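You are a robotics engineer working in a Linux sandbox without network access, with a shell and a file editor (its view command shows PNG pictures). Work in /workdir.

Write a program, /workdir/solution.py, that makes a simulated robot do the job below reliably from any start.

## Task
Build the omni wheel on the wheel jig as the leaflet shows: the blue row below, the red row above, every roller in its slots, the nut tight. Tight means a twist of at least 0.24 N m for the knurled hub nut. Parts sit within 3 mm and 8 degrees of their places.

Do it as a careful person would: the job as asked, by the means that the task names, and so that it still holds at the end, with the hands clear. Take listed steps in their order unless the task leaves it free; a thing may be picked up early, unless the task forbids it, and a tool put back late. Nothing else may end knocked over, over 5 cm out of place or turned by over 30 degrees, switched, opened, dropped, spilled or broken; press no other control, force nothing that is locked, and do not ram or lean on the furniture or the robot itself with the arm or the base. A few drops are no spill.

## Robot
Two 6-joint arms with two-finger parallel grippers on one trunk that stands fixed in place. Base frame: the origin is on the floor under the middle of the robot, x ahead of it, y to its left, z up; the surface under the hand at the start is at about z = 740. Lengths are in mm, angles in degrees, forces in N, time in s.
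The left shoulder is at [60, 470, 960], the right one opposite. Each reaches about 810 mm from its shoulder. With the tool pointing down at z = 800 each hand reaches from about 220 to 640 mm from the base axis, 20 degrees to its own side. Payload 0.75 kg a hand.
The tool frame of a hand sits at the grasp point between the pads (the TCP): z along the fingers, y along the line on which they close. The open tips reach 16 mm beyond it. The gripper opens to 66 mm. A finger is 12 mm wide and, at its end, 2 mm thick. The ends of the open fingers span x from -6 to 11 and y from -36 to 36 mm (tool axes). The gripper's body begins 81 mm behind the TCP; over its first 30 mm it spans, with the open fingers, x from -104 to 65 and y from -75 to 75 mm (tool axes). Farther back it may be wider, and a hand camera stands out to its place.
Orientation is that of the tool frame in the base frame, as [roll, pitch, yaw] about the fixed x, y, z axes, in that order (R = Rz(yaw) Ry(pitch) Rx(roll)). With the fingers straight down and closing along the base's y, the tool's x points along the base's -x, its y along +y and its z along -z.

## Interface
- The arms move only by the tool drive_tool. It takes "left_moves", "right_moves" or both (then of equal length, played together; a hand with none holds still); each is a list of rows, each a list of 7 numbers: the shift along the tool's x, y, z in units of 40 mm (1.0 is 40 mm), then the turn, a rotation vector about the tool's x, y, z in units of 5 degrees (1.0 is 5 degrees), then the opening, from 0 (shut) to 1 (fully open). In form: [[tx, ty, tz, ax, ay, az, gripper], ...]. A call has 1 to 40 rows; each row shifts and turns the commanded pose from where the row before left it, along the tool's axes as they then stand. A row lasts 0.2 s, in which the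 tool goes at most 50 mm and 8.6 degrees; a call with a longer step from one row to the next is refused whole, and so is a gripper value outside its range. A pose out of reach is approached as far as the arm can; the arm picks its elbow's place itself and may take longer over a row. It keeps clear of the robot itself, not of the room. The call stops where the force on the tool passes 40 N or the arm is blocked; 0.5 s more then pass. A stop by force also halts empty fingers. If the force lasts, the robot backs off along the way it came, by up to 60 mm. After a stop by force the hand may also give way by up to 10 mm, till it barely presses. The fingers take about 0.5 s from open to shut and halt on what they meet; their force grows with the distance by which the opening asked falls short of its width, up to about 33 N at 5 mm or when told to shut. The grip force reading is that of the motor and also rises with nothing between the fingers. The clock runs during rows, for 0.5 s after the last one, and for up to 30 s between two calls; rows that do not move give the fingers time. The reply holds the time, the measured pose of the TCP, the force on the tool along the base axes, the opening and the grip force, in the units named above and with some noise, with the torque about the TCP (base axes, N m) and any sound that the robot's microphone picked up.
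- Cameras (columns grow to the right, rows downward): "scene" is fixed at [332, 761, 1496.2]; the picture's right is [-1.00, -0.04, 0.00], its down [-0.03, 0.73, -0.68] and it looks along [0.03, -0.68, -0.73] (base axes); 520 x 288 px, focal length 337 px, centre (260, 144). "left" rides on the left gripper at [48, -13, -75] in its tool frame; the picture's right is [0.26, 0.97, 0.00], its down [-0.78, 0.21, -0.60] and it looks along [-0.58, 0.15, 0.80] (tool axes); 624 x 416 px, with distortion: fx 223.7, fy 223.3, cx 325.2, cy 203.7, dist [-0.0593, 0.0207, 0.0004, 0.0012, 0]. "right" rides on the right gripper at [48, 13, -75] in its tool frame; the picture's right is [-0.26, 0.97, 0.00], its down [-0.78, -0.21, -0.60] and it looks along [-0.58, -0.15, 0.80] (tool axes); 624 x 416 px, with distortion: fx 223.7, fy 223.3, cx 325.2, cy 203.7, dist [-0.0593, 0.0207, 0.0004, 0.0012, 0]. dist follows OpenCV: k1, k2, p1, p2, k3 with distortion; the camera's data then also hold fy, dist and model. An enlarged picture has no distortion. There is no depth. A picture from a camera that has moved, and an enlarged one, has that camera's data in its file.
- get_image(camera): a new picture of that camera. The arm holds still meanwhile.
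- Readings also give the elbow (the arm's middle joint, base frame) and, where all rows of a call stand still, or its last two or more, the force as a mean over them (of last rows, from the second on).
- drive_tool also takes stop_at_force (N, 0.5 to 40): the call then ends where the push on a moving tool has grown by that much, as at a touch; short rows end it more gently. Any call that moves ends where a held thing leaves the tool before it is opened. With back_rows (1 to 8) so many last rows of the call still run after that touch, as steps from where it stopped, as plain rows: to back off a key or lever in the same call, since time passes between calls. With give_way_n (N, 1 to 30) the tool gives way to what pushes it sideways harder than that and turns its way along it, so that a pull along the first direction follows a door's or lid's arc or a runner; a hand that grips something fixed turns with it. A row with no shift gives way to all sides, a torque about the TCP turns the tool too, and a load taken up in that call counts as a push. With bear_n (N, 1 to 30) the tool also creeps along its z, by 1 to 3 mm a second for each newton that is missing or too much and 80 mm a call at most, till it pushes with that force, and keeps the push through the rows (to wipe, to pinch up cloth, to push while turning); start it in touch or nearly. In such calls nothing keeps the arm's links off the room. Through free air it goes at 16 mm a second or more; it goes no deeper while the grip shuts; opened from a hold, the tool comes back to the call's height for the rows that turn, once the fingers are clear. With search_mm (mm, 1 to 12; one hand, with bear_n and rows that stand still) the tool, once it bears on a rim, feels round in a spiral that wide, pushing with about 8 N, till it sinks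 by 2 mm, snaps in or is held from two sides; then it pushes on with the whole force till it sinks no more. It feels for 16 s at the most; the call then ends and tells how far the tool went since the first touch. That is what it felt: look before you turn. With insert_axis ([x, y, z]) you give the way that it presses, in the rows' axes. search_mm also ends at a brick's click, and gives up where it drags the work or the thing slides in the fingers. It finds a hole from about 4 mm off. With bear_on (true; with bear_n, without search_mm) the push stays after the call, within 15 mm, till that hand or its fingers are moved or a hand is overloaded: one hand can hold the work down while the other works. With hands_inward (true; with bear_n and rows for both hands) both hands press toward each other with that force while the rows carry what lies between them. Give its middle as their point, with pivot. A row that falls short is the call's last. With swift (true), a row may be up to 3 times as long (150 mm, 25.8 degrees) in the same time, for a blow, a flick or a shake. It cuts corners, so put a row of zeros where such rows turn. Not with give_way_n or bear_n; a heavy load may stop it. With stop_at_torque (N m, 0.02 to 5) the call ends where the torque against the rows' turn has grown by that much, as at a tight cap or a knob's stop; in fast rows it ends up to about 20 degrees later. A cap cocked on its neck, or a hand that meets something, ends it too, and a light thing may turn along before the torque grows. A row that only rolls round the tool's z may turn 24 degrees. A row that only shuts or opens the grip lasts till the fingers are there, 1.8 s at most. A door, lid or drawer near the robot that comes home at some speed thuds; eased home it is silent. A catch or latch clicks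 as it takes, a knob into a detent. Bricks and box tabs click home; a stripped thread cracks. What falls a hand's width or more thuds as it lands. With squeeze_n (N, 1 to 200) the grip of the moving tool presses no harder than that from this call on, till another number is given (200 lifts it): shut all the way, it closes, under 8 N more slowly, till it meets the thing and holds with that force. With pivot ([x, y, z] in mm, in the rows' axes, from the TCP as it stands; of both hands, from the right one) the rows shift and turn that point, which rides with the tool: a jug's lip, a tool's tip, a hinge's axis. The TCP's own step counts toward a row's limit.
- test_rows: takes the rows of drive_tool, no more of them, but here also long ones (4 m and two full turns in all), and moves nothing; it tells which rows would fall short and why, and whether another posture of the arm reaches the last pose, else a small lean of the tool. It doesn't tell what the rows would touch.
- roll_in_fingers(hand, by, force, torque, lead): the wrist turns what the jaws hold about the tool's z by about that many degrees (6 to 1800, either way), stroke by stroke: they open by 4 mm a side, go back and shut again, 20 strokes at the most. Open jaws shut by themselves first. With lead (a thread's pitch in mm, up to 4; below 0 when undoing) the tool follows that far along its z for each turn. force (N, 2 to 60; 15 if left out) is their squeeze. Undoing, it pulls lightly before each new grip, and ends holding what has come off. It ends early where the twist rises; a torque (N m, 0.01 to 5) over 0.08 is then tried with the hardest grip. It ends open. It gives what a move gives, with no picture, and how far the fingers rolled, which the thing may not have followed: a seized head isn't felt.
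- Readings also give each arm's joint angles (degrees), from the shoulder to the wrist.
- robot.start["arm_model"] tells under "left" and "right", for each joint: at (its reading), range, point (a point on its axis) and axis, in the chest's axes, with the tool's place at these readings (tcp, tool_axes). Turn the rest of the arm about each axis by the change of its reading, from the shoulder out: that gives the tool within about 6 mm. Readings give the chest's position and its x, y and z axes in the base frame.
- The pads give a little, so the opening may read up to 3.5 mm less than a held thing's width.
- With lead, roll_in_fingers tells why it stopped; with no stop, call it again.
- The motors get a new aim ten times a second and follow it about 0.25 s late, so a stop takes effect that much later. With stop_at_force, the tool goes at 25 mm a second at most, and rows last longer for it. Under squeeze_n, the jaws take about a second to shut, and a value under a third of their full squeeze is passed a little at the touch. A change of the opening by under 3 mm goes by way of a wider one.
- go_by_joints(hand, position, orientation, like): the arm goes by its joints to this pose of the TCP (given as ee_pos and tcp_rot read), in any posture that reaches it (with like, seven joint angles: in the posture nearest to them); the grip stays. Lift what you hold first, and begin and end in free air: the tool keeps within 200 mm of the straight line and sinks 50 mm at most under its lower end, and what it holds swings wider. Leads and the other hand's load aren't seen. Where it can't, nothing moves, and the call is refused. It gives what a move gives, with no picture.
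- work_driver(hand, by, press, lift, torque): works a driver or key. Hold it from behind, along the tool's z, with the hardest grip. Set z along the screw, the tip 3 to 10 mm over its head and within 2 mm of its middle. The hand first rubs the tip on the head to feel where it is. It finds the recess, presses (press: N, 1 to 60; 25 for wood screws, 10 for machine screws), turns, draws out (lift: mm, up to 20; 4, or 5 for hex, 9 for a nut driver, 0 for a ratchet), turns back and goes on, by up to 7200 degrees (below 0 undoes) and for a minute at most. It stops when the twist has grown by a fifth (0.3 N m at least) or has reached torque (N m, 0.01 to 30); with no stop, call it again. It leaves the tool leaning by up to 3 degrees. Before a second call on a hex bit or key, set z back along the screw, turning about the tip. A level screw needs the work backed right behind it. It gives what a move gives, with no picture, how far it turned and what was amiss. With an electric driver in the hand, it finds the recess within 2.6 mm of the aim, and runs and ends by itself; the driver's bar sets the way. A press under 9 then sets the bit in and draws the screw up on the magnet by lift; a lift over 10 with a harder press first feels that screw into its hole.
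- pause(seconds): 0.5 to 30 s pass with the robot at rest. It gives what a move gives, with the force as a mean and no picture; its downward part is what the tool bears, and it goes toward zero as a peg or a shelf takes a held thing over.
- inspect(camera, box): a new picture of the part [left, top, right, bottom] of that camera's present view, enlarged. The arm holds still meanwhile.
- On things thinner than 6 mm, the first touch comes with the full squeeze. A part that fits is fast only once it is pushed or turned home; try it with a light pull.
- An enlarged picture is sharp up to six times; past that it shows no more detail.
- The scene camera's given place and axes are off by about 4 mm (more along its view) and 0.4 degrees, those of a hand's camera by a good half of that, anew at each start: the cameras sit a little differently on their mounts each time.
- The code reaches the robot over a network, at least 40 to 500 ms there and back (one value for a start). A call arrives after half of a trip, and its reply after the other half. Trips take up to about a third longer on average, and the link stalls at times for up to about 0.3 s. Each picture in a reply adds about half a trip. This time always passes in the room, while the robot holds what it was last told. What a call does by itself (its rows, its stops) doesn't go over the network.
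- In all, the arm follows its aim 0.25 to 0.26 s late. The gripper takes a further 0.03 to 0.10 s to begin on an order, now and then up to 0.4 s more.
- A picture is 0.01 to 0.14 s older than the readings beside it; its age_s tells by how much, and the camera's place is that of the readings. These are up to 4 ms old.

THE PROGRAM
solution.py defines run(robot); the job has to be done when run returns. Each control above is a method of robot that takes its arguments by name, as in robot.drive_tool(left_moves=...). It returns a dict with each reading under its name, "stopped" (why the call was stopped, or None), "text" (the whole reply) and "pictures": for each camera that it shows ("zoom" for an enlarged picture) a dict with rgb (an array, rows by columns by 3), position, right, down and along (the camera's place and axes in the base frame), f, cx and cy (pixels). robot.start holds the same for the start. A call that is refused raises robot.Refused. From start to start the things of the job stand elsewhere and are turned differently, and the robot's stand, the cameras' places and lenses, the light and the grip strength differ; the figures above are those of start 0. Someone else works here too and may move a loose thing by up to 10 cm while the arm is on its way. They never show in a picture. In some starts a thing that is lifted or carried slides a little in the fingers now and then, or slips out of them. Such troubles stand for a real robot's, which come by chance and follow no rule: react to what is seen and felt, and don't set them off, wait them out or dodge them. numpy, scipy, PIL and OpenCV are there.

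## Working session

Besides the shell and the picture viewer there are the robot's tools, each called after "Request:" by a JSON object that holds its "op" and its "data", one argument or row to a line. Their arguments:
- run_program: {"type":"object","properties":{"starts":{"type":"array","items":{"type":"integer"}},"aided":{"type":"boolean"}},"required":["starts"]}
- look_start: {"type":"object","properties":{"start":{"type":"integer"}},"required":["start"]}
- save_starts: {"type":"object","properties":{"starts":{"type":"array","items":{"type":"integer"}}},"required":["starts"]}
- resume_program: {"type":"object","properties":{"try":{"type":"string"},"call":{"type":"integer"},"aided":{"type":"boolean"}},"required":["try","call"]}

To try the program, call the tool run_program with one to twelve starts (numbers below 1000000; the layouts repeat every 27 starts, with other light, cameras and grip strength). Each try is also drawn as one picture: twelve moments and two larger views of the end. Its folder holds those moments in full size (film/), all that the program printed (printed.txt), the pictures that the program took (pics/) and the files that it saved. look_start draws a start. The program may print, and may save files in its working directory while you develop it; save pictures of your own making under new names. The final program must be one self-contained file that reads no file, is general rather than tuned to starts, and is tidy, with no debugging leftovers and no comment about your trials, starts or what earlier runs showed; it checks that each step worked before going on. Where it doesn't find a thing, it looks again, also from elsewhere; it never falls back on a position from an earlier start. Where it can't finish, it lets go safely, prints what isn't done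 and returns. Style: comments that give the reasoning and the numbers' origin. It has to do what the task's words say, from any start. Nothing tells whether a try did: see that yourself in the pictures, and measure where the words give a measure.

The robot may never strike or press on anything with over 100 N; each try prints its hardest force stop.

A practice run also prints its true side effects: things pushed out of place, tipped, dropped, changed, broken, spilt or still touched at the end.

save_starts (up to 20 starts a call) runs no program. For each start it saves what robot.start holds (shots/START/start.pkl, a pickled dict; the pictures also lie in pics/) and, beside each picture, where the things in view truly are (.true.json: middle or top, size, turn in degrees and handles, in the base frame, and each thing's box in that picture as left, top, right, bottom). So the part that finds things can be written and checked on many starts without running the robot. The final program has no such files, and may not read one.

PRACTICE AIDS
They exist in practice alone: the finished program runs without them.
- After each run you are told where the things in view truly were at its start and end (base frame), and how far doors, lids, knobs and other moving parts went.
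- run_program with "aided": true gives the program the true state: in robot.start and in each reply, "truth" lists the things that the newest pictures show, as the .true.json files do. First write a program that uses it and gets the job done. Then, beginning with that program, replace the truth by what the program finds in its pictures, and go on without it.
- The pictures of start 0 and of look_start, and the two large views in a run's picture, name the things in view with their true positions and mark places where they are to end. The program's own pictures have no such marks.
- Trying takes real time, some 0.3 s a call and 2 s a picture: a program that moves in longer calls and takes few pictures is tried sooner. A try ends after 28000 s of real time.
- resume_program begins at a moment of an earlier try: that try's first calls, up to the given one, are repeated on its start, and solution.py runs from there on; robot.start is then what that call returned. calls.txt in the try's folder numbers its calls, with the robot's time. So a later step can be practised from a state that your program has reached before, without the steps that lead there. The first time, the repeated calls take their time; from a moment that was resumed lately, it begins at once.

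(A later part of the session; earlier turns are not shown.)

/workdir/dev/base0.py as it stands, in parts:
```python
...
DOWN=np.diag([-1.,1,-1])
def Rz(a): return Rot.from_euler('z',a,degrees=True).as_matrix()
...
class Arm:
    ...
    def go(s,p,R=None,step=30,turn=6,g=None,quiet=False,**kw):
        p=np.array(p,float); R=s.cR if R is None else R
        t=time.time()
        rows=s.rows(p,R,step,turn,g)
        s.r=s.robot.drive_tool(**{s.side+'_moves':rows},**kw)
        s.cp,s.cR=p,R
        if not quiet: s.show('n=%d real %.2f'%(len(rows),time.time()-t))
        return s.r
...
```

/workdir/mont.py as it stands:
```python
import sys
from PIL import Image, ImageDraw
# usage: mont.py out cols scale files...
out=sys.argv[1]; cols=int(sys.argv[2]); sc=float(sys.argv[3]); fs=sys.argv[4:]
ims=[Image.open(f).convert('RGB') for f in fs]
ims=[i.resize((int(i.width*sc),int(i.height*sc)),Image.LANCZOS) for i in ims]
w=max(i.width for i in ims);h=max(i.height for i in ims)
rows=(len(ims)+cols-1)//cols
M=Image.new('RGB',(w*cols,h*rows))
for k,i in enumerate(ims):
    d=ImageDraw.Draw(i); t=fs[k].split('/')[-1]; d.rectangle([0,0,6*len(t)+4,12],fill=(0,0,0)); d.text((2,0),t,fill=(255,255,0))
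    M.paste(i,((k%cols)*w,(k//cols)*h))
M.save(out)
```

```bash
cd /workdir; head -18 runs/004_start1/printed.txt | cut -c1-200; grep '^l t' runs/004_start1/printed.txt | head -50 | sed -e 's/T \[[^]]*\]//' -e 's/None.*//' | cut -c3-150; ls runs/004_start1/pics/*.png; python3 mont.py /tmp/m.png 3 1 $(ls runs/004_start1/pics/*.png | tail -8)
```

```text
l t2.5 cmd [400. 289. 900.] err [ 0.  -2.1 -5.2] rot [ 0.1  0.8 -0. ] F [7.9, -4.0, -1.8] T [0.17, 0.1, 0.0] q [28.1, 13.1, 0.0, 105.7, 0.4, 62.0, 27.9] None n=9 real 1.02
time: 2.5
left_ee_pos: [400.0, 286.9, 894.8]
left_tcp_rot: [179.9, -0.8, -180.0]
left_wrist_force: [7.9, -4.0, -1.8]
left_ft_torque: [0.17, 0.1, 0.0]
left_gripper_width: 66.1
left_grip_force: 0.2
left_joint angles: [28.1, 13.1, 0.0, 105.7, 0.4, 62.0, 27.9]
left_elbow: [169.2, 413.0, 1240.0]
right_ee_pos: [314.5, -160.1, 1029.8]
right_tcp_rot: [-179.3, -0.5, -179.8]
right_wrist_force: [-0.4, -1.4, -1.0]
right_ft_torque: [0.11, 0.01, 0.0]
right_gripper_width: 66.0
right_grip_force: 0.1
right_joint angles: [50.6, 8.7, 0.0, 84.7, 0.0, 87.4, 50.4]
right_elbow: [127.4, -389.4, 1247.9]
t2.5 cmd [400. 289. 900.] err [ 0.  -2.1 -5.2] rot [ 0.1  0.8 -0. ] F [7.9, -4.0, -1.8]  q [28.1, 13.1, 0.0, 105.7, 0.4, 62.0, 27.9] 
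t3.8 cmd [400. 289. 900.] err [-0.5 -2.1 -4.9] rot [-0.2  0.5  0. ] F [8.4, -4.4, -1.4]  q [28.1, 12.7, 0.0, 106.1, 0.5, 61.6, 27.8] 
t5.0 cmd [400. 289. 900.] err [-0.6 -2.1 -4.9] rot [-0.2  0.5  0. ] F [6.9, -3.7, -1.2]  q [28.1, 12.7, 0.0, 106.1, 0.5, 61.5, 27.8] 
t6.3 cmd [400. 289. 900.] err [-0.6 -2.  -4.8] rot [-0.2  0.5  0. ] F [7.5, -4.0, -2.1]  q [28.1, 12.7, 0.0, 106.2, 0.5, 61.5, 27.8] 
t7.2 cmd [400. 289. 900.] err [-0.7 -1.9 -4.8] rot [-0.2  0.5  0. ] F [6.9, -3.9, -1.5]  q [28.1, 12.7, 0.0, 106.2, 0.5, 61.5, 27.8] 
t8.1 cmd [401. 289. 900.] err [-2.  -0.9 -4.8] rot [-0.2  0.6  0. ] F [-1.8, 0.7, -3.0]  q [28.0, 12.6, 0.0, 106.2, 0.5, 61.7, 27.7] 
t9.0 cmd [402. 289. 900.] err [-2.  -1.4 -3.6] rot [-0.2  0.5  0. ] F [-3.3, 2.1, -2.8]  q [28.0, 12.6, 0.0, 106.0, 0.5, 61.8, 27.7] 
t10.0 cmd [403. 289. 900.] err [-2.3 -1.2 -3.3] rot [-0.2  0.5  0. ] F [-3.7, 1.9, -1.7]  q [27.9, 12.6, 0.0, 105.9, 0.5, 61.8, 27.6] 
t10.9 cmd [404. 289. 900.] err [-2.4 -0.9 -2.3] rot [-0.3  0.4  0. ] F [-4.2, 1.0, -1.9]  q [27.8, 12.6, 0.0, 105.7, 0.5, 62.0, 27.5] 
t11.9 cmd [405. 289. 900.] err [-2.2 -0.9 -1.3] rot [-0.3  0.3  0. ] F [-6.0, 2.4, -2.0]  q [27.7, 12.6, 0.0, 105.4, 0.5, 62.1, 27.4] 
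t12.8 cmd [406. 289. 900.] err [-2.2 -0.8 -0.7] rot [-0.4  0.2  0. ] F [-6.0, 3.5, -0.8]  q [27.6, 12.6, 0.0, 105.3, 0.5, 62.1, 27.4] 
t13.7 cmd [407. 289. 900.] err [-2.2 -0.8  0.7] rot [-0.4  0.1  0. ] F [-6.6, 2.8, -1.3]  q [27.6, 12.6, 0.0, 105.0, 0.5, 62.2, 27.3] 
t14.6 cmd [408. 289. 900.] err [-2.9 -1.   1. ] rot [-0.4  0.1  0. ] F [-6.8, 3.1, -0.2]  q [27.6, 12.7, 0.0, 104.9, 0.5, 62.3, 27.3] 
t15.6 cmd [407. 289. 900.] err [-1.7 -1.   1.1] rot [-0.4  0.  -0. ] F [-4.4, 2.3, -0.3]  q [27.6, 12.7, 0.0, 104.9, 0.5, 62.3, 27.3] 
t16.5 cmd [406. 289. 900.] err [-0.7 -1.   1.1] rot [-0.5  0.  -0. ] F [-2.1, 1.8, 0.9]  q [27.6, 12.7, 0.0, 104.9, 0.5, 62.3, 27.3] 
t17.4 cmd [405. 289. 900.] err [ 0.3 -1.2  1.1] rot [-0.5  0.  -0. ] F [0.4, -0.4, 0.1]  q [27.6, 12.7, 0.0, 104.9, 0.5, 62.3, 27.3] 
t18.4 cmd [404. 289. 900.] err [ 1.2 -1.3  1. ] rot [-0.4  0.  -0. ] F [2.9, -1.3, 1.9]  q [27.6, 12.7, 0.0, 104.9, 0.5, 62.3, 27.3] 
t19.2 cmd [403. 289. 900.] err [ 2.3 -1.5  1.2] rot [-0.4  0.1 -0.1] F [4.4, -2.4, 0.3]  q [27.6, 12.7, 0.0, 104.9, 0.5, 62.3, 27.3] 
t20.2 cmd [402. 289. 900.] err [ 1.4 -0.5 -1.1] rot [-0.3  0.3 -0.1] F [6.4, -3.0, 1.0]  q [27.7, 12.7, 0.0, 105.3, 0.5, 62.1, 27.3] 
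t21.1 cmd [401. 289. 900.] err [ 1.6 -0.6 -1.7] rot [-0.3  0.4 -0.1] F [6.5, -3.1, 0.3]  q [27.7, 12.7, 0.0, 105.5, 0.5, 62.1, 27.4] 
t22.0 cmd [400. 289. 900.] err [ 1.7 -0.3 -2.1] rot [-0.2  0.5 -0.1] F [7.5, -3.6, -1.0]  q [27.7, 12.7, 0.0, 105.6, 0.5, 62.1, 27.4] 
t22.9 cmd [399. 289. 900.] err [ 2.1 -1.2 -2.6] rot [-0.2  0.5 -0.1] F [7.1, -2.8, -0.7]  q [27.9, 12.6, 0.0, 105.7, 0.5, 62.0, 27.5] 
t23.9 cmd [398. 289. 900.] err [ 1.2 -0.4 -4.2] rot [-0.1  0.7 -0.1] F [8.1, -4.3, -1.1]  q [27.9, 12.6, 0.0, 106.1, 0.5, 61.9, 27.6] 
t24.8 cmd [398. 290. 900.] err [ 1.  -1.5 -4.2] rot [-0.1  0.7 -0.1] F [6.6, -2.8, -1.8]  q [28.0, 12.6, 0.0, 106.2, 0.5, 61.9, 27.6] 
t25.7 cmd [398. 291. 900.] err [ 0.2 -2.2 -4.8] rot [ 0.   0.8 -0.1] F [9.0, -5.1, -2.0]  q [28.0, 12.6, 0.0, 106.3, 0.5, 61.8, 27.6] 
t26.6 cmd [398. 292. 900.] err [ 0.5 -2.4 -4.6] rot [-0.1  0.8  0. ] F [7.6, -4.0, -2.3]  q [27.9, 12.5, 0.0, 106.3, 0.5, 61.8, 27.6] 
t27.5 cmd [398. 293. 900.] err [ 0.9 -2.2 -4.1] rot [-0.1  0.7  0. ] F [7.9, -3.8, -1.5]  q [27.6, 12.4, 0.0, 106.4, 0.5, 61.8, 27.4] 
t28.4 cmd [398. 294. 900.] err [ 0.2 -2.8 -4.6] rot [-0.   0.8  0. ] F [8.2, -4.5, -1.5]  q [27.6, 12.3, 0.0, 106.6, 0.5, 61.8, 27.4] 
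t29.4 cmd [398. 295. 900.] err [-0.2 -2.1 -3.5] rot [-0.1  0.7  0. ] F [8.6, -5.2, -1.5]  q [27.4, 12.1, 0.0, 106.8, 0.5, 61.8, 27.2] 
t30.3 cmd [398. 296. 900.] err [-0.5 -2.6 -4. ] rot [ 0.   0.8 -0. ] F [7.3, -4.0, -1.9]  q [27.4, 12.0, 0.0, 106.9, 0.5, 61.8, 27.1] 
t31.3 cmd [398. 297. 900.] err [-0.3 -2.  -4.5] rot [ 0.   0.8 -0. ] F [8.9, -4.2, -2.1]  q [27.2, 12.0, 0.0, 107.1, 0.5, 61.6, 26.9] 
t32.2 cmd [398. 296. 900.] err [-0.3 -1.  -4.4] rot [ 0.   0.8 -0. ] F [5.4, -2.5, -2.5]  q [27.2, 12.0, 0.0, 107.1, 0.5, 61.6, 26.9] 
t33.1 cmd [398. 295. 900.] err [-0.6 -0.4 -4.3] rot [-0.1  0.8 -0.1] F [4.1, -2.3, -4.0]  q [27.2, 11.9, 0.0, 107.1, 0.5, 61.6, 26.9] 
t34.0 cmd [398. 294. 900.] err [-0.8  0.7 -4.4] rot [-0.1  0.8 -0.1] F [3.5, -2.3, -3.4]  q [27.3, 11.9, 0.0, 107.1, 0.5, 61.6, 26.9] 
t34.9 cmd [398. 293. 900.] err [-1.2  0.7 -4. ] rot [-0.1  0.8 -0.1] F [1.5, -0.5, -2.5]  q [27.5, 11.9, 0.0, 107.1, 0.5, 61.6, 27.1] 
t35.8 cmd [398. 292. 900.] err [-1.9  0.2 -3.9] rot [-0.1  0.7 -0.1] F [1.2, -0.7, -2.4]  q [27.6, 11.9, 0.0, 107.1, 0.5, 61.6, 27.3] 
t36.7 cmd [398. 291. 900.] err [-2.   0.9 -3.7] rot [-0.1  0.7 -0.1] F [-0.1, 0.7, -2.9]  q [27.7, 11.9, 0.0, 107.1, 0.5, 61.7, 27.3] 
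t37.6 cmd [398. 290. 900.] err [-2.6 -0.1 -3.7] rot [-0.1  0.7 -0.1] F [-1.8, 1.4, -2.8]  q [28.0, 11.9, 0.0, 107.1, 0.5, 61.7, 27.6] 
t38.5 cmd [398. 289. 900.] err [-2.6  0.6 -3.5] rot [-0.1  0.7 -0.1] F [-2.7, 1.0, -2.8]  q [28.1, 11.9, 0.0, 107.0, 0.5, 61.7, 27.7] 
t39.5 cmd [398. 288. 900.] err [-2.6  0.2 -2.4] rot [-0.2  0.6 -0.1] F [-2.9, 2.7, -2.9]  q [28.2, 11.9, 0.0, 106.9, 0.5, 61.7, 27.8] 
t40.4 cmd [398. 287. 900.] err [-2.5  1.1 -2.2] rot [-0.2  0.5 -0.1] F [-3.8, 3.0, -3.4]  q [28.2, 11.9, 0.0, 106.8, 0.5, 61.7, 27.8] 
t41.3 cmd [398. 287. 901.] err [-2.5  0.5 -2.7] rot [-0.2  0.6 -0.1] F [-4.1, 1.6, -3.0]  q [28.3, 11.8, 0.0, 106.7, 0.5, 61.9, 27.9] 
t42.2 cmd [398. 287. 902.] err [-1.6 -0.2 -2.3] rot [-0.2  0.5 -0.1] F [-4.3, 2.2, -2.6]  q [28.3, 11.8, 0.0, 106.4, 0.5, 62.1, 27.9] 
t43.1 cmd [398. 287. 903.] err [-2.  -0.1 -3.1] rot [-0.2  0.6 -0.1] F [-3.1, 2.7, -3.1]  q [28.3, 11.8, 0.0, 106.4, 0.5, 62.3, 27.9] 
t44.0 cmd [398. 287. 904.] err [-1.9 -0.1 -3.9] rot [-0.2  0.6 -0.1] F [-1.1, 1.9, -2.8]  q [28.3, 11.8, 0.0, 106.3, 0.5, 62.3, 27.9] 
t44.9 cmd [398. 287. 905.] err [-1.5 -0.2 -3.9] rot [-0.1  0.6 -0.1] F [-1.6, 1.8, -3.9]  q [28.4, 11.8, 0.0, 106.1, 0.5, 62.6, 27.9] 
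t45.8 cmd [398. 287. 906.] err [-1.9  0.  -4.7] rot [-0.1  0.7 -0.1] F [-0.9, 1.7, -3.4]  q [28.4, 11.8, 0.0, 106.1, 0.5, 62.7, 27.9] 
t46.7 cmd [398. 287. 907.] err [-2.3  0.2 -5.5] rot [ 0.   0.9 -0.1] F [0.5, 0.4, -4.2]  q [28.4, 11.8, 0.0, 106.1, 0.5, 63.0, 27.9] 
t47.6 cmd [398. 287. 908.] err [-1.7 -0.2 -5.3] rot [ 0.   0.9 -0.1] F [-0.9, 0.9, -5.1]  q [28.4, 11.8, 0.0, 105.8, 0.5, 63.2, 27.9] 
t48.5 cmd [398. 287. 907.] err [-1.6 -0.3 -4. ] rot [ 0.   0.8 -0.1] F [1.9, -1.5, -2.6]  q [28.4, 11.8, 0.0, 105.7, 0.5, 63.2, 27.9] 
runs/004_start1/pics/000_left.png
runs/004_start1/pics/000_right.png
runs/004_start1/pics/000_scene.png
runs/004_start1/pics/071_left.png
runs/004_start1/pics/072_zoom.png
runs/004_start1/pics/076_left.png
runs/004_start1/pics/077_zoom.png
runs/004_start1/pics/078_zoom.png
runs/004_start1/pics/082_left.png
runs/004_start1/pics/083_zoom.png
runs/004_start1/pics/084_zoom.png
```

View /tmp/m.png

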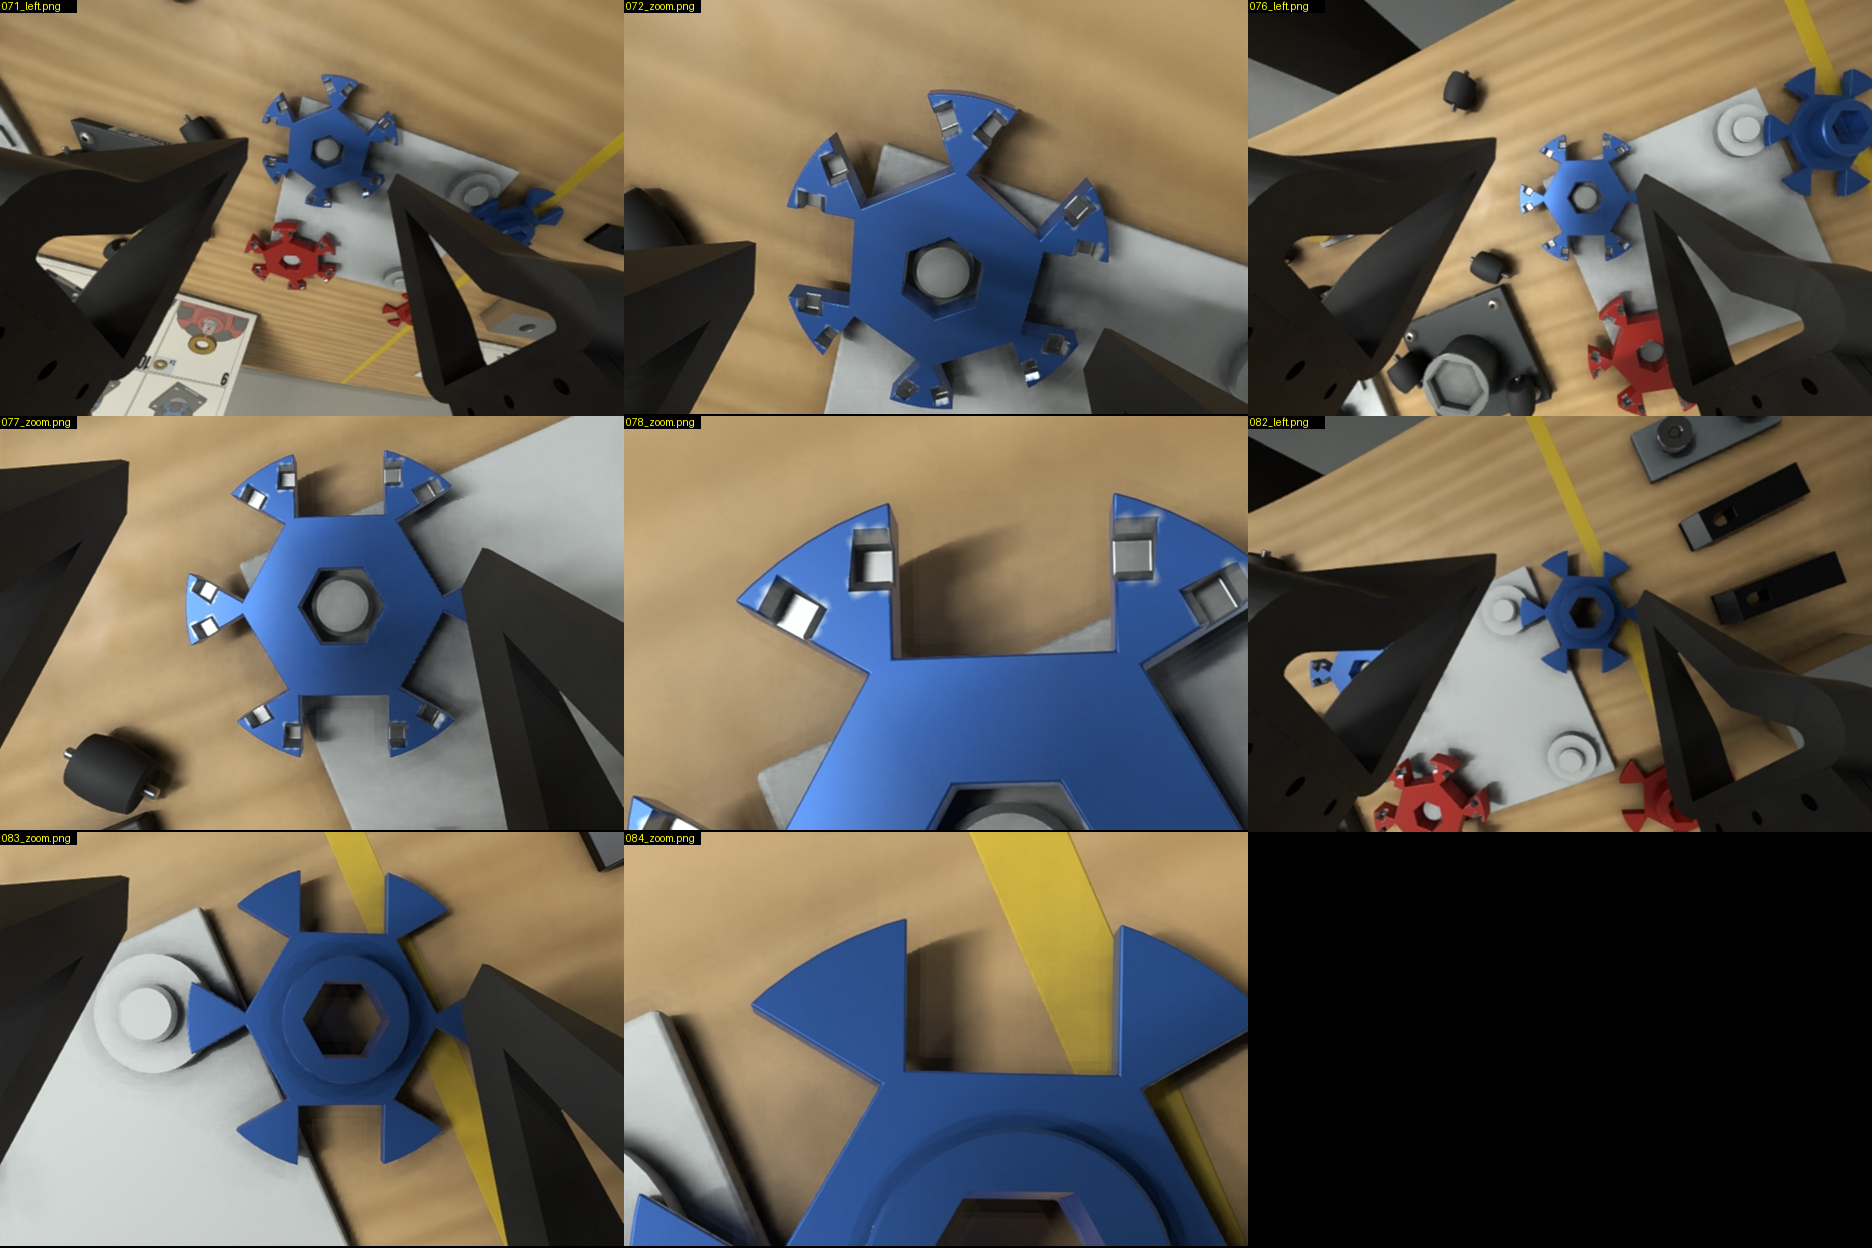

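```bash
cd /workdir
cat >> dev/base0.py <<'EOF'
def TT(R=None,p=(0,0,0)):
    T=np.eye(4); T[:3,:3]=np.eye(3) if R is None else R; T[:3,3]=p; return T
class Kin:
    def __init__(s,start,side):
        m=start['arm_model'][side]; idx=[0,1,3,4,5,6]
        C=np.array(start['chest axes']).T; c=np.array([0,0,960.])
        s.at=np.radians(np.array(m['at'])[idx]); s.rng=np.radians(np.array(m['range'])[idx])
        s.pt=np.array(m['point'])[idx]@C.T+c; s.ax=np.array(m['axis'])[idx]@C.T; s.ax/=np.linalg.norm(s.ax,axis=1)[:,None]
        s.T0=TT(C@Rot.from_matrix(np.array(m['tool_axes']).T).as_matrix(),C@np.array(m['tcp'])+c)
    def fk(s,q,jac=False):
        T=np.eye(4);ax=[];pt=[]
        Rs=Rot.from_rotvec(s.ax*(q-s.at)[:,None]).as_matrix()
        for i in range(6):
            ax.append(T[:3,:3]@s.ax[i]);pt.append(T[:3,:3]@s.pt[i]+T[:3,3])
            T=T@TT(Rs[i],s.pt[i]-Rs[i]@s.pt[i])
        T=T@s.T0
        if jac:
            ax=np.array(ax);pt=np.array(pt); s.lastax=ax; s.lastpt=pt
            return T,np.vstack([np.cross(ax,T[:3,3]-pt).T,ax.T])
        return T
    def ik(s,T,q=None):
        q=s.at.copy() if q is None else q.copy()
        for it in range(40):
            A,J=s.fk(q,True)
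            e=np.r_[T[:3,3]-A[:3,3],Rot.from_matrix(T[:3,:3]@A[:3,:3].T).as_rotvec()]
            if np.abs(e[:3]).max()<1e-3 and np.abs(e[3:]).max()<1e-5:
                return q if np.all(q>s.rng[:,0]+.05) and np.all(q<s.rng[:,1]-.05) and q[2]>np.radians(25) else None
            d=np.linalg.lstsq(J,e,rcond=None)[0]; q+=d*min(1,0.3/np.abs(d).max())
        return None
def proj(p,X):
    import cv2
    R=np.array([p['right'],p['down'],p['along']]); c=(np.atleast_2d(X)-p['position'])@R.T
    K=np.array([[p['f'],0,p['cx']],[0,p.get('fy',p['f']),p['cy']],[0,0,1.]])
    return cv2.projectPoints(c,np.zeros(3),np.zeros(3),K,np.array(p.get('dist',np.zeros(5)),float))[0][:,0],c[:,2]
class Log:
    def __init__(s,robot): s._r=robot; s.start=robot.start; s.Refused=robot.Refused; s.log=[('start',{},robot.start)]
    def __getattr__(s,n):
        def f(**kw):
            r=getattr(s._r,n)(**kw); s.log.append((n,kw,r)); return r
        return f
    def save(s): pickle.dump(s.log,open('log.pkl','wb'))
def zoom(robot,side,p,X,rad):
    uv,z=proj(p,X); h=max(35,rad*223.7/z[0]); u,v=uv[0]
    if z[0]<20 or not(0<u<624 and 0<v<416): return
    h=min(h,207)
    u=np.clip(u,1.5*h,624-1.5*h); v=np.clip(v,h,416-h)
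    return robot.inspect(camera=side,box=[int(u-1.5*h),int(v-h),int(u+1.5*h),int(v+h)])
EOF
cat dev/base0.py > solution.py; cat >> solution.py <<'EOF'
def run(robot):
    print(os.getcwd(), os.cpu_count())
    t0=time.time()
    robot=Log(robot)
    tr={t['name']:np.array(t['centre']) for t in robot.start['truth']}
    L=Arm(robot,'left');Rr=Arm(robot,'right');K=Kin(robot.start,'left')
    Rr.go([330,-520,1050],DOWN)
    rng=np.random.default_rng(1)
    mid=(tr['blue slotted disc']+tr['red slotted disc'])/2
    n=0
    while n<60:
        R=Rot.from_rotvec([*rng.uniform(-30,30,2),0],degrees=True).as_matrix()@Rz(-30+(n/60-0.5)*280+rng.uniform(-25,25))@DOWN
        d=np.array([-0.58,0.15,0.8])-0.45*np.array([-0.78,0.21,-0.6]); d/=np.linalg.norm(d)
        cam=mid-R@d*rng.uniform(170,260)
        p=cam-R@np.array([48,-13,-75.])
        if p[2]<850 or p[0]>560 or K.ik(TT(R,p)) is None: continue
        if (p-R[:,2]*200)[0]>600: continue
        n+=1
        while np.degrees(Rot.from_matrix(L.cR.T@R).magnitude())>170: break
        L.go(p,R,step=45,turn=8)
        L.r=robot.pause(seconds=0.5)
        pic=robot.get_image(camera='left')['pictures']['left']
        for k in ('blue slotted disc','red slotted disc'): zoom(robot,'left',pic,tr[k],80)
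    robot.save()
    print('real',time.time()-t0)
EOF
(for i in $(seq 1 20); do uptime; sleep 20; done > /tmp/load.txt &)
```

```text
(no output)
```

Request:
{"op": "run_program", "data": {
  "starts": [1,2,10],
  "aided": true
}}

```text
start 1: the program ran to its end; ended at 239 s after 301 calls; force stops 0; side effects: none; picture: runs/005_start1/film.png
truly, at the start (base frame, mm): hexagon hub middle [289.0, 6.0, 776.0], turned -33.0 degrees; blue slotted disc middle [419.0, 289.0, 758.0], turned -82.0 degrees; blue cover disc middle [445.0, 470.0, 754.0], turned -84.0 degrees; rubber roller middle [299.0, 230.0, 751.0], turned 46.0 degrees; rubber roller middle [473.0, -194.0, 751.0], turned -96.0 degrees; rubber roller middle [620.0, -73.0, 751.0], turned 111.0 degrees; rubber roller middle [440.0, 196.0, 751.0], turned -47.0 degrees; rubber roller middle [608.0, 158.0, 751.0], turned 44.0 degrees; rubber roller middle [654.0, -238.0, 751.0], turned -8.0 degrees; red slotted disc middle [545.0, 289.0, 758.0], turned -71.0 degrees; red cover disc middle [612.0, 479.0, 748.0], turned 131.0 degrees; rubber roller middle [516.0, 8.0, 759.0], turned -90.0 degrees; rubber roller middle [407.0, 39.0, 759.0], turned -179.0 degrees; rubber roller middle [492.0, 99.0, 761.0], turned 109.0 degrees; rubber roller middle [612.0, 91.0, 751.0], turned -126.0 degrees; rubber roller middle [543.0, 181.0, 761.0], turned 76.0 degrees
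truly, at the end (base frame, mm): hexagon hub middle [289.0, 6.0, 776.0], turned -33.0 degrees; blue slotted disc middle [419.0, 289.0, 758.0], turned -82.0 degrees; blue cover disc middle [445.0, 470.0, 754.0], turned -84.0 degrees; rubber roller middle [299.0, 230.0, 751.0], turned 46.0 degrees; rubber roller middle [473.0, -194.0, 751.0], turned -96.0 degrees; rubber roller middle [440.0, 196.0, 751.0], turned -47.0 degrees; red slotted disc middle [545.0, 289.0, 758.0], turned -71.0 degrees; red cover disc middle [612.0, 479.0, 748.0], turned 131.0 degrees; rubber roller middle [516.0, 8.0, 759.0], turned -90.0 degrees; rubber roller middle [407.0, 39.0, 759.0], turned -179.0 degrees; rubber roller middle [353.0, 6.0, 751.0], turned 136.0 degrees; brass hub washer middle [346.0, 70.0, 756.0], turned -93.0 degrees; knurled hub nut middle [345.0, 172.0, 746.0], turned 150.0 degrees; disc board middle [482.0, 352.0, 749.0], turned -90.0 degrees; washer stand middle [346.0, 70.0, 749.0], turned -93.0 degrees; white mailer left front ear middle [315.0, -461.0, 741.0], turned to -0.0 degrees (shut 90.0, open 0.0)
truly, parts that move: white mailer left front ear turns from 90 (shut) to 0 (open) degrees: -0 at the start, -0 to -0 on the way, -0 at the end
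-0.3 -0.3 -0.2] F [-6.4, 4.4, 1.1] T [-0.04, -0.12, -0.06] q [35.1, 25.8, 0.0, 91.1, -19.8, 64.9, 70.0] None n=3 real 0.59
l t188.4 cmd [501.6 253.4 851.1] err [-1.3 -1.6  0.7] rot [-0.6 -0.3 -0.3] F [-9.8, 6.8, 0.6] T [0.06, -0.09, -0.01] q [33.1, 48.8, 0.0, 56.9, -16.9, 94.3, 64.8] None n=3 real 0.53
l t192.7 cmd [421.  295.6 889.6] err [ 0.8 -1.  -4.1] rot [-0.   0.5  0.3] F [6.6, -4.1, -2.9] T [0.01, 0.08, 0.02] q [31.0, 6.0, 0.0, 121.9, -19.8, 31.9, 106.8] None n=7 real 0.81
l t197.0 cmd [532.9 364.5 903.4] err [-0.3 -1.   0.1] rot [-0.3 -0.3 -0.3] F [-10.9, 0.8, -0.1] T [0.08, -0.09, 0.02] q [1.5, 41.4, 0.0, 63.4, 28.3, 93.9, 71.3] None n=7 real 0.99
l t201.1 cmd [514.  314.1 856. ] err [-0.8 -2.4 -8.3] rot [-0.4  1.2  0.1] F [11.8, -3.6, -2.6] T [-0.02, 0.21, 0.02] q [13.8, 42.0, 0.0, 69.0, 13.2, 83.3, 52.4] None n=5 real 0.78
l t204.8 cmd [488.  323.7 888.3] err [-0.6 -2.4 -7.5] rot [-0.3  1.1 -0.8] F [10.6, -2.7, -2.0] T [0.11, 0.11, -0.08] q [12.9, 25.7, 0.0, 90.1, 15.7, 66.2, 76.4] None n=4 real 0.82
l t208.9 cmd [489.7 303.  888.4] err [-1.  -1.8  0.8] rot [-0.9 -0.1 -0.5] F [-8.8, 3.3, -0.8] T [-0.12, -0.19, 0.03] q [18.7, 27.3, 0.0, 84.5, 6.9, 70.8, 111.7] None n=4 real 0.64
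l t212.9 cmd [419.2 244.5 875.3] err [-0.6 -1.2 -4.4] rot [-0.4  0.6  0.1] F [5.4, -6.3, -4.7] T [-0.09, 0.02, 0.01] q [47.0, 20.5, 0.0, 106.7, -40.2, 56.5, 142.4] None n=6 real 0.80
l t216.4 cmd [435.9 262.2 924. ] err [-3.3  1.1 -8.7] rot [ 0.8  0.8 -0.3] F [1.6, -1.9, -5.4] T [-0.01, -0.09, -0.02] q [35.8, 13.7, 0.0, 102.1, -17.3, 58.2, 120.7] None n=3 real 0.60
l t220.0 cmd [491.6 286.2 853.9] err [-2.5 -0.6  0.1] rot [-0.5 -0.3 -0.2] F [-8.5, 4.8, 1.7] T [0.04, -0.14, -0.05] q [25.6, 34.8, 0.0, 79.1, -5.7, 74.3, 92.2] None n=4 real 0.60
l t224.3 cmd [422.6 350.5 871. ] err [ 0.  -1.8 -4.7] rot [-0.3  0.3 -0.8] F [6.6, -0.9, -4.7] T [-0.07, 0.11, -0.16] q [7.0, 5.3, 0.0, 133.4, 62.9, 25.4, 31.6] None n=7 real 0.88
l t228.4 cmd [442.5 235.3 907.3] err [-4.  -1.   0.3] rot [-1.  -0.1 -0.4] F [-5.3, 5.4, 0.2] T [-0.08, 0.04, 0.02] q [41.7, 22.3, 0.0, 91.9, -24.0, 68.7, 136.0] None n=6 real 0.84
l t232.6 cmd [493.8 333.8 860.8] err [-1.7  0.2 -0.1] rot [-0.2 -0.  -0. ] F [-8.2, 1.3, 1.2] T [0.08, -0.17, 0.0] q [8.6, 29.7, 0.0, 89.0, 22.1, 67.7, 84.4] None n=6 real 0.73
l t236.2 cmd [482.8 291.6 896.6] err [ -4.5  -0.2 -12.1] rot [-0.2  1.2 -0.3] F [1.0, 0.0, -6.1] T [-0.09, -0.16, 0.0] q [22.5, 26.4, 0.0, 86.8, 1.6, 69.0, 125.9] None n=4 real 0.69
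real 195.98921394348145

start 2: the program ran to its end; ended at 188 s after 300 calls; force stops 0; side effects: none; picture: runs/005_start2/film.png
truly, at the start (base frame, mm): hexagon hub middle [374.0, 177.0, 776.0], turned -81.0 degrees; blue slotted disc middle [389.0, 277.0, 758.0], turned -77.0 degrees; blue cover disc middle [344.0, 453.0, 754.0], turned -60.0 degrees; rubber roller middle [621.0, 18.0, 751.0], turned 2.0 degrees; rubber roller middle [416.0, 120.0, 751.0], turned -83.0 degrees; rubber roller middle [320.0, -127.0, 751.0], turned -178.0 degrees; rubber roller middle [309.0, -177.0, 751.0], turned -108.0 degrees; rubber roller middle [294.0, 163.0, 751.0], turned 95.0 degrees; rubber roller middle [627.0, 109.0, 751.0], turned 158.0 degrees; red slotted disc middle [515.0, 287.0, 758.0], turned -66.0 degrees; red cover disc middle [581.0, 445.0, 748.0], turned -20.0 degrees; rubber roller middle [495.0, 28.0, 761.0], turned -22.0 degrees; rubber roller middle [629.0, -203.0, 751.0], turned 8.0 degrees; rubber roller middle [437.0, -204.0, 751.0], turned 152.0 degrees; rubber roller middle [650.0, -114.0, 751.0], turned -68.0 degrees; rubber roller middle [472.0, 95.0, 761.0], turned -78.0 degrees
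truly, at the end (base frame, mm): hexagon hub middle [374.0, 177.0, 776.0], turned -81.0 degrees; blue slotted disc middle [389.0, 277.0, 758.0], turned -77.0 degrees; blue cover disc middle [344.0, 453.0, 754.0], turned -60.0 degrees; rubber roller middle [621.0, 18.0, 751.0], turned 2.0 degrees; rubber roller middle [416.0, 120.0, 751.0], turned -83.0 degrees; rubber roller middle [320.0, -127.0, 751.0], turned -178.0 degrees; rubber roller middle [309.0, -177.0, 751.0], turned -108.0 degrees; rubber roller middle [294.0, 163.0, 751.0], turned 95.0 degrees; rubber roller middle [627.0, 109.0, 751.0], turned 158.0 degrees; red slotted disc middle [515.0, 287.0, 758.0], turned -66.0 degrees; red cover disc middle [581.0, 445.0, 748.0], turned -20.0 degrees; rubber roller middle [495.0, 28.0, 761.0], turned -22.0 degrees; rubber roller middle [437.0, -204.0, 751.0], turned 152.0 degrees; rubber roller middle [650.0, -114.0, 751.0], turned -68.0 degrees; rubber roller middle [472.0, 95.0, 761.0], turned -78.0 degrees; rubber roller middle [453.0, -132.0, 759.0], turned 12.0 degrees
.4  0.6 -1. ] F [7.0, -0.5, -4.1] T [-0.12, 0.09, -0.14] q [6.9, 5.7, 0.0, 138.0, 76.0, 26.3, -31.1] None n=6 real 0.66
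l t150.3 cmd [371.5 223.  902.7] err [-3.1  1.3 -1. ] rot [-0.7  0.4 -0.1] F [-4.1, 6.1, -0.6] T [-0.11, 0.08, 0.01] q [54.1, 13.9, 0.0, 109.6, -36.8, 62.1, 102.3] None n=7 real 0.77
l t152.9 cmd [433.7 254.3 878.7] err [-1.1  1.5  0.1] rot [-0.4 -0.1 -0.4] F [-6.0, 4.8, -0.4] T [-0.12, -0.17, -0.09] q [38.0, 22.1, 0.0, 97.1, -19.9, 63.6, 82.6] None n=3 real 0.47
l t155.5 cmd [470.2 247.3 851.7] err [-1.7 -1.5  0.3] rot [-0.6  0.1 -0.3] F [-8.8, 6.3, 1.1] T [0.01, -0.09, -0.03] q [35.5, 43.7, 0.0, 66.6, -15.8, 90.7, 77.4] None n=3 real 0.48
l t159.0 cmd [390.8 288.4 889.5] err [ 1.1 -1.5 -3.3] rot [-0.3  0.7  0.3] F [5.7, -4.8, -2.1] T [0.04, 0.09, 0.11] q [34.9, 2.6, 0.0, 126.3, -22.1, 32.0, 122.0] None n=7 real 0.80
l t162.5 cmd [503.6 357.2 903.3] err [-3.2 -1.1 -0.2] rot [-0.6  0.  -0.2] F [-11.1, 0.6, -0.5] T [0.13, -0.21, 0.06] q [2.3, 34.9, 0.0, 75.3, 28.8, 89.1, 78.8] None n=7 real 0.84
l t165.5 cmd [482.5 307.8 856.3] err [ 1.6 -3.7  1.4] rot [-1.   0.5  0.1] F [4.6, -1.4, 0.3] T [-0.02, 0.23, -0.03] q [15.3, 35.4, 0.0, 78.9, 14.1, 78.9, 61.9] None n=5 real 0.61
l t168.3 cmd [457.5 316.5 888.3] err [ 0.3 -2.  -7.1] rot [-0.5  1.  -0.7] F [9.7, -2.9, -1.8] T [0.07, 0.15, -0.11] q [14.7, 21.0, 0.0, 97.7, 16.3, 62.8, 86.5] None n=4 real 0.55
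l t171.2 cmd [459.1 295.5 888.5] err [-2.4 -0.8 -0.3] rot [-0.9  0.2 -0.3] F [-8.0, 4.4, 0.1] T [-0.14, -0.18, 0.03] q [20.7, 22.6, 0.0, 92.6, 7.3, 67.5, 122.7] None n=4 real 0.62
l t174.4 cmd [388.9 237.4 875.1] err [-1.2 -4.9 -1.4] rot [-0.8  0.3 -0.1] F [4.4, -4.3, -1.7] T [-0.22, 0.0, -0.06] q [51.4, 18.1, 0.0, 110.0, -39.8, 57.6, 156.0] None n=6 real 0.75
l t177.0 cmd [406.7 255.1 924.2] err [-2.9  0.2 -8. ] rot [ 0.6  1.  -0.2] F [0.8, -0.2, -5.2] T [-0.09, -0.17, -0.09] q [39.2, 10.6, 0.0, 106.2, -17.5, 58.2, 133.8] None n=3 real 0.51
l t179.9 cmd [459.7 279.2 854. ] err [-1.6 -1.1 -0.7] rot [-0.5  0.2 -0.1] F [-8.4, 4.7, 0.9] T [0.0, -0.14, 0.0] q [28.0, 30.8, 0.0, 86.4, -5.2, 71.5, 104.2] None n=4 real 0.63
l t183.4 cmd [392.3 343.2 871. ] err [ 0.6 -4.  -1.8] rot [-0.6  0.7 -0.6] F [7.0, -1.2, -3.0] T [0.02, 0.02, -0.09] q [9.8, 0.7, 0.0, 139.0, 65.0, 23.5, 41.3] None n=7 real 0.80
l t186.8 cmd [412.9 228.2 907.4] err [-1.8 -0.3  0.8] rot [-0.7  0.1 -0.2] F [-5.7, 7.2, 0.0] T [-0.17, -0.03, -0.02] q [44.8, 19.8, 0.0, 95.7, -24.0, 68.9, 148.7] None n=6 real 0.89
real 177.82964730262756

start 10: the program ran to its end; ended at 202 s after 300 calls; force stops 0; side effects: none; picture: runs/005_start10/film.png
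truly, at the start (base frame, mm): hexagon hub middle [337.0, 35.0, 776.0], turned 85.0 degrees; blue slotted disc middle [417.0, 282.0, 758.0], turned -82.0 degrees; blue cover disc middle [386.0, 444.0, 755.0], turned 135.0 degrees; rubber roller middle [550.0, 168.0, 761.0], turned 118.0 degrees; rubber roller middle [467.0, 187.0, 761.0], turned 54.0 degrees; rubber roller middle [614.0, 18.0, 751.0], turned 84.0 degrees; rubber roller middle [393.0, 84.0, 751.0], turned -100.0 degrees; rubber roller middle [679.0, -179.0, 751.0], turned 179.0 degrees; rubber roller middle [556.0, -104.0, 759.0], turned -132.0 degrees; red slotted disc middle [543.0, 282.0, 758.0], turned -71.0 degrees; red cover disc middle [627.0, 425.0, 748.0], turned -90.0 degrees; rubber roller middle [455.0, -30.0, 759.0], turned 65.0 degrees; rubber roller middle [615.0, 175.0, 751.0], turned -109.0 degrees; rubber roller middle [325.0, -90.0, 751.0], turned 93.0 degrees; rubber roller middle [515.0, 100.0, 761.0], turned 0.0 degrees; rubber roller middle [554.0, -202.0, 751.0], turned 131.0 degrees
truly, at the end (base frame, mm): hexagon hub middle [337.0, 35.0, 776.0], turned 85.0 degrees; blue slotted disc middle [417.0, 282.0, 758.0], turned -82.0 degrees; blue cover disc middle [386.0, 444.0, 755.0], turned 135.0 degrees; rubber roller middle [467.0, 187.0, 761.0], turned 54.0 degrees; rubber roller middle [393.0, 84.0, 751.0], turned -100.0 degrees; rubber roller middle [556.0, -104.0, 759.0], turned -132.0 degrees; red slotted disc middle [543.0, 282.0, 758.0], turned -71.0 degrees; red cover disc middle [627.0, 425.0, 748.0], turned -90.0 degrees; rubber roller middle [455.0, -30.0, 759.0], turned 65.0 degrees; rubber roller middle [615.0, 175.0, 751.0], turned -109.0 degrees; rubber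 roller middle [325.0, -90.0, 751.0], turned 93.0 degrees; rubber roller middle [287.0, 94.0, 751.0], turned -146.0 degrees; brass hub washer middle [360.0, 139.0, 756.0], turned -87.0 degrees; knurled hub nut middle [325.0, 214.0, 746.0], turned -14.0 degrees; disc board middle [480.0, 345.0, 749.0], turned -90.0 degrees; washer stand middle [360.0, 139.0, 749.0], turned -87.0 degrees
 rot [ 0.3 -0.5 -0.3] F [-7.6, 5.4, -0.2] T [-0.08, -0.15, -0.12] q [35.9, 25.9, 0.0, 90.6, -20.3, 65.8, 70.7] None n=3 real 0.50
l t160.3 cmd [499.6 246.4 851.1] err [0.1 1.  1.2] rot [ 0.1 -0.4 -0.4] F [-11.6, 7.1, 0.0] T [-0.06, -0.2, -0.09] q [33.8, 49.5, 0.0, 55.8, -17.3, 95.1, 65.1] None n=3 real 0.58
l t163.9 cmd [419.  288.6 889.6] err [ 1.8  0.3 -3. ] rot [0.7 0.2 0.2] F [8.3, -4.4, -2.3] T [0.03, 0.13, 0.07] q [32.4, 6.3, 0.0, 121.2, -21.8, 32.9, 109.3] None n=7 real 0.80
l t167.6 cmd [530.9 357.5 903.4] err [-1.   1.2  1. ] rot [ 0.2 -0.5 -0.1] F [-11.8, 0.3, 0.5] T [0.13, -0.1, -0.01] q [2.1, 40.5, 0.0, 64.6, 28.1, 93.1, 71.8] None n=7 real 0.78
l t170.9 cmd [512.  307.1 856. ] err [ 0.9 -2.6 -2. ] rot [-0.3  0.3 -0.1] F [8.3, -2.7, -0.2] T [0.02, 0.19, -0.02] q [14.8, 41.1, 0.0, 69.0, 12.9, 83.0, 53.1] None n=5 real 0.61
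l t174.0 cmd [486.  316.7 888.3] err [ 0.6 -0.9 -6.2] rot [ 0.4  0.5 -0.6] F [11.0, -2.6, -2.9] T [0.1, 0.11, -0.12] q [14.0, 25.3, 0.0, 90.2, 14.8, 65.7, 78.0] None n=4 real 0.55
l t177.0 cmd [487.7 296.  888.4] err [-0.6  0.1  1.9] rot [-0.2 -0.5 -0.2] F [-10.0, 3.5, -1.0] T [-0.14, -0.17, 0.06] q [19.6, 27.1, 0.0, 84.6, 6.2, 70.6, 113.2] None n=4 real 0.61
l t180.6 cmd [417.2 237.5 875.3] err [ 1.6 -1.3 -2.6] rot [0.3 0.1 0.1] F [5.6, -5.4, -1.7] T [-0.13, 0.05, -0.01] q [48.0, 21.3, 0.0, 105.3, -40.6, 58.0, 143.0] None n=6 real 0.85
l t183.5 cmd [433.9 255.2 924. ] err [-1.6  2.3 -9.4] rot [ 1.5  0.4 -0.3] F [0.1, -0.3, -5.3] T [-0.06, -0.15, -0.11] q [36.9, 14.4, 0.0, 101.3, -18.3, 58.9, 122.1] None n=3 real 0.54
l t186.6 cmd [489.6 279.2 853.9] err [-1.3  2.   1.2] rot [ 0.1 -0.6 -0.3] F [-9.5, 3.9, 0.8] T [-0.02, -0.2, -0.09] q [26.4, 34.9, 0.0, 78.7, -6.3, 74.5, 93.2] None n=4 real 0.68
l t190.4 cmd [420.6 343.5 871. ] err [ 1.3 -2.2 -1.6] rot [-0.1  0.1 -0.6] F [8.8, -1.3, -1.9] T [-0.07, 0.13, -0.19] q [8.8, 4.7, 0.0, 133.4, 62.0, 24.1, 34.0] None n=7 real 0.90
l t194.0 cmd [440.5 228.3 907.3] err [-3.2  0.9  0.5] rot [ 0.  -0.1 -0.6] F [-6.8, 6.2, -0.5] T [-0.12, 0.04, -0.02] q [42.6, 23.1, 0.0, 90.7, -24.6, 69.9, 136.5] None n=6 real 0.88
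l t197.4 cmd [491.8 326.8 860.8] err [-1.3  2.3  1.3] rot [ 0.4 -0.4 -0.3] F [-9.3, 1.6, 0.0] T [0.11, -0.19, 0.02] q [9.5, 29.1, 0.0, 89.5, 21.7, 67.1, 85.2] None n=6 real 0.69
l t200.5 cmd [480.8 284.6 896.6] err [-2.6 -0.3 -9. ] rot [ 0.2  1.  -0.3] F [-0.8, 0.4, -5.4] T [-0.14, -0.11, 0.05] q [23.5, 26.6, 0.0, 85.9, 1.2, 69.6, 127.0] None n=4 real 0.59
real 185.31564855575562
```

```bash
cd /workdir; head -1 runs/005_start1/printed.txt; cat /tmp/load.txt | cut -c1-90 | sed -n '1~3p'; ls -la runs/005_start*/log.pkl; df -h /workdir | tail -1; which gcc g++; python3 -c "import matplotlib; print(matplotlib.__version__)"; pip list 2>/dev/null | wc -l;  pip list 2>/dev/null | tr '\n' ' ' | tr -s ' ' | cut -c1-1500
python3 - <<'EOF'
import pickle
seen={}
for s in (1,2,10):
    for n,kw,r in pickle.load(open(f'runs/005_start{s}/log.pkl','rb')):
        for t in r.get('truth',[]):
            if 'roller' in t['name'] and 'rubber' in t['name']: continue
            seen.setdefault((t['name'], s if 'jig' in t['name'] else 0),t)
for k,t in seen.items(): print(k[1],{a:b for a,b in t.items() if a!='tilt'})
EOF
```

```text
/workdir/runs/005_start1 2
 12:56:28 up 7 min,  0 users,  load average: 0.00, 0.01, 0.00
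 12:57:28 up 8 min,  0 users,  load average: 0.00, 0.01, 0.00
 12:58:28 up 9 min,  0 users,  load average: 0.04, 0.02, 0.00
 12:59:28 up 10 min,  0 users,  load average: 0.35, 0.11, 0.03
-rw-r--r-- 1 agent agent 142792822 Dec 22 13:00 runs/005_start1/log.pkl
-rw-r--r-- 1 agent agent 142015139 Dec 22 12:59 runs/005_start10/log.pkl
-rw-r--r-- 1 agent agent 142015712 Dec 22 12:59 runs/005_start2/log.pkl
/dev/vda        252G  2.0G   80G   3% /
0
0 {'name': 'hexagon hub', 'centre': [289.0, 6.0, 776.0], 'size': [36.0, 42.0, 72.0], 'yaw': -33.0, 'foot_top_z': [740.0, 812.0]}
0 {'name': 'blue slotted disc', 'centre': [419.0, 289.0, 758.0], 'size': [92.0, 96.0, 10.0], 'yaw': -82.0, 'foot_top_z': [753.0, 763.0]}
0 {'name': 'blue cover disc', 'centre': [445.0, 470.0, 754.0], 'size': [92.0, 96.0, 15.0], 'yaw': -84.0, 'foot_top_z': [738.0, 771.0]}
0 {'name': 'red slotted disc', 'centre': [545.0, 289.0, 758.0], 'size': [92.0, 96.0, 10.0], 'yaw': -71.0, 'foot_top_z': [753.0, 763.0]}
0 {'name': 'red cover disc', 'centre': [612.0, 479.0, 748.0], 'size': [92.0, 96.0, 15.0], 'yaw': 131.0, 'foot_top_z': [740.0, 755.0]}which: no gcc in (/usr/local/sbin:/usr/local/bin:/usr/sbin:/usr/bin:/sbin:/bin)
which: no g++ in (/usr/local/sbin:/usr/local/bin:/usr/sbin:/usr/bin:/sbin:/bin)
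Traceback (most recent call last):
  File "<string>", line 1, in <module>
    import matplotlib; print(matplotlib.__version__)
    ^^^^^^^^^^^^^^^^^
ModuleNotFoundError: No module named 'matplotlib'
```

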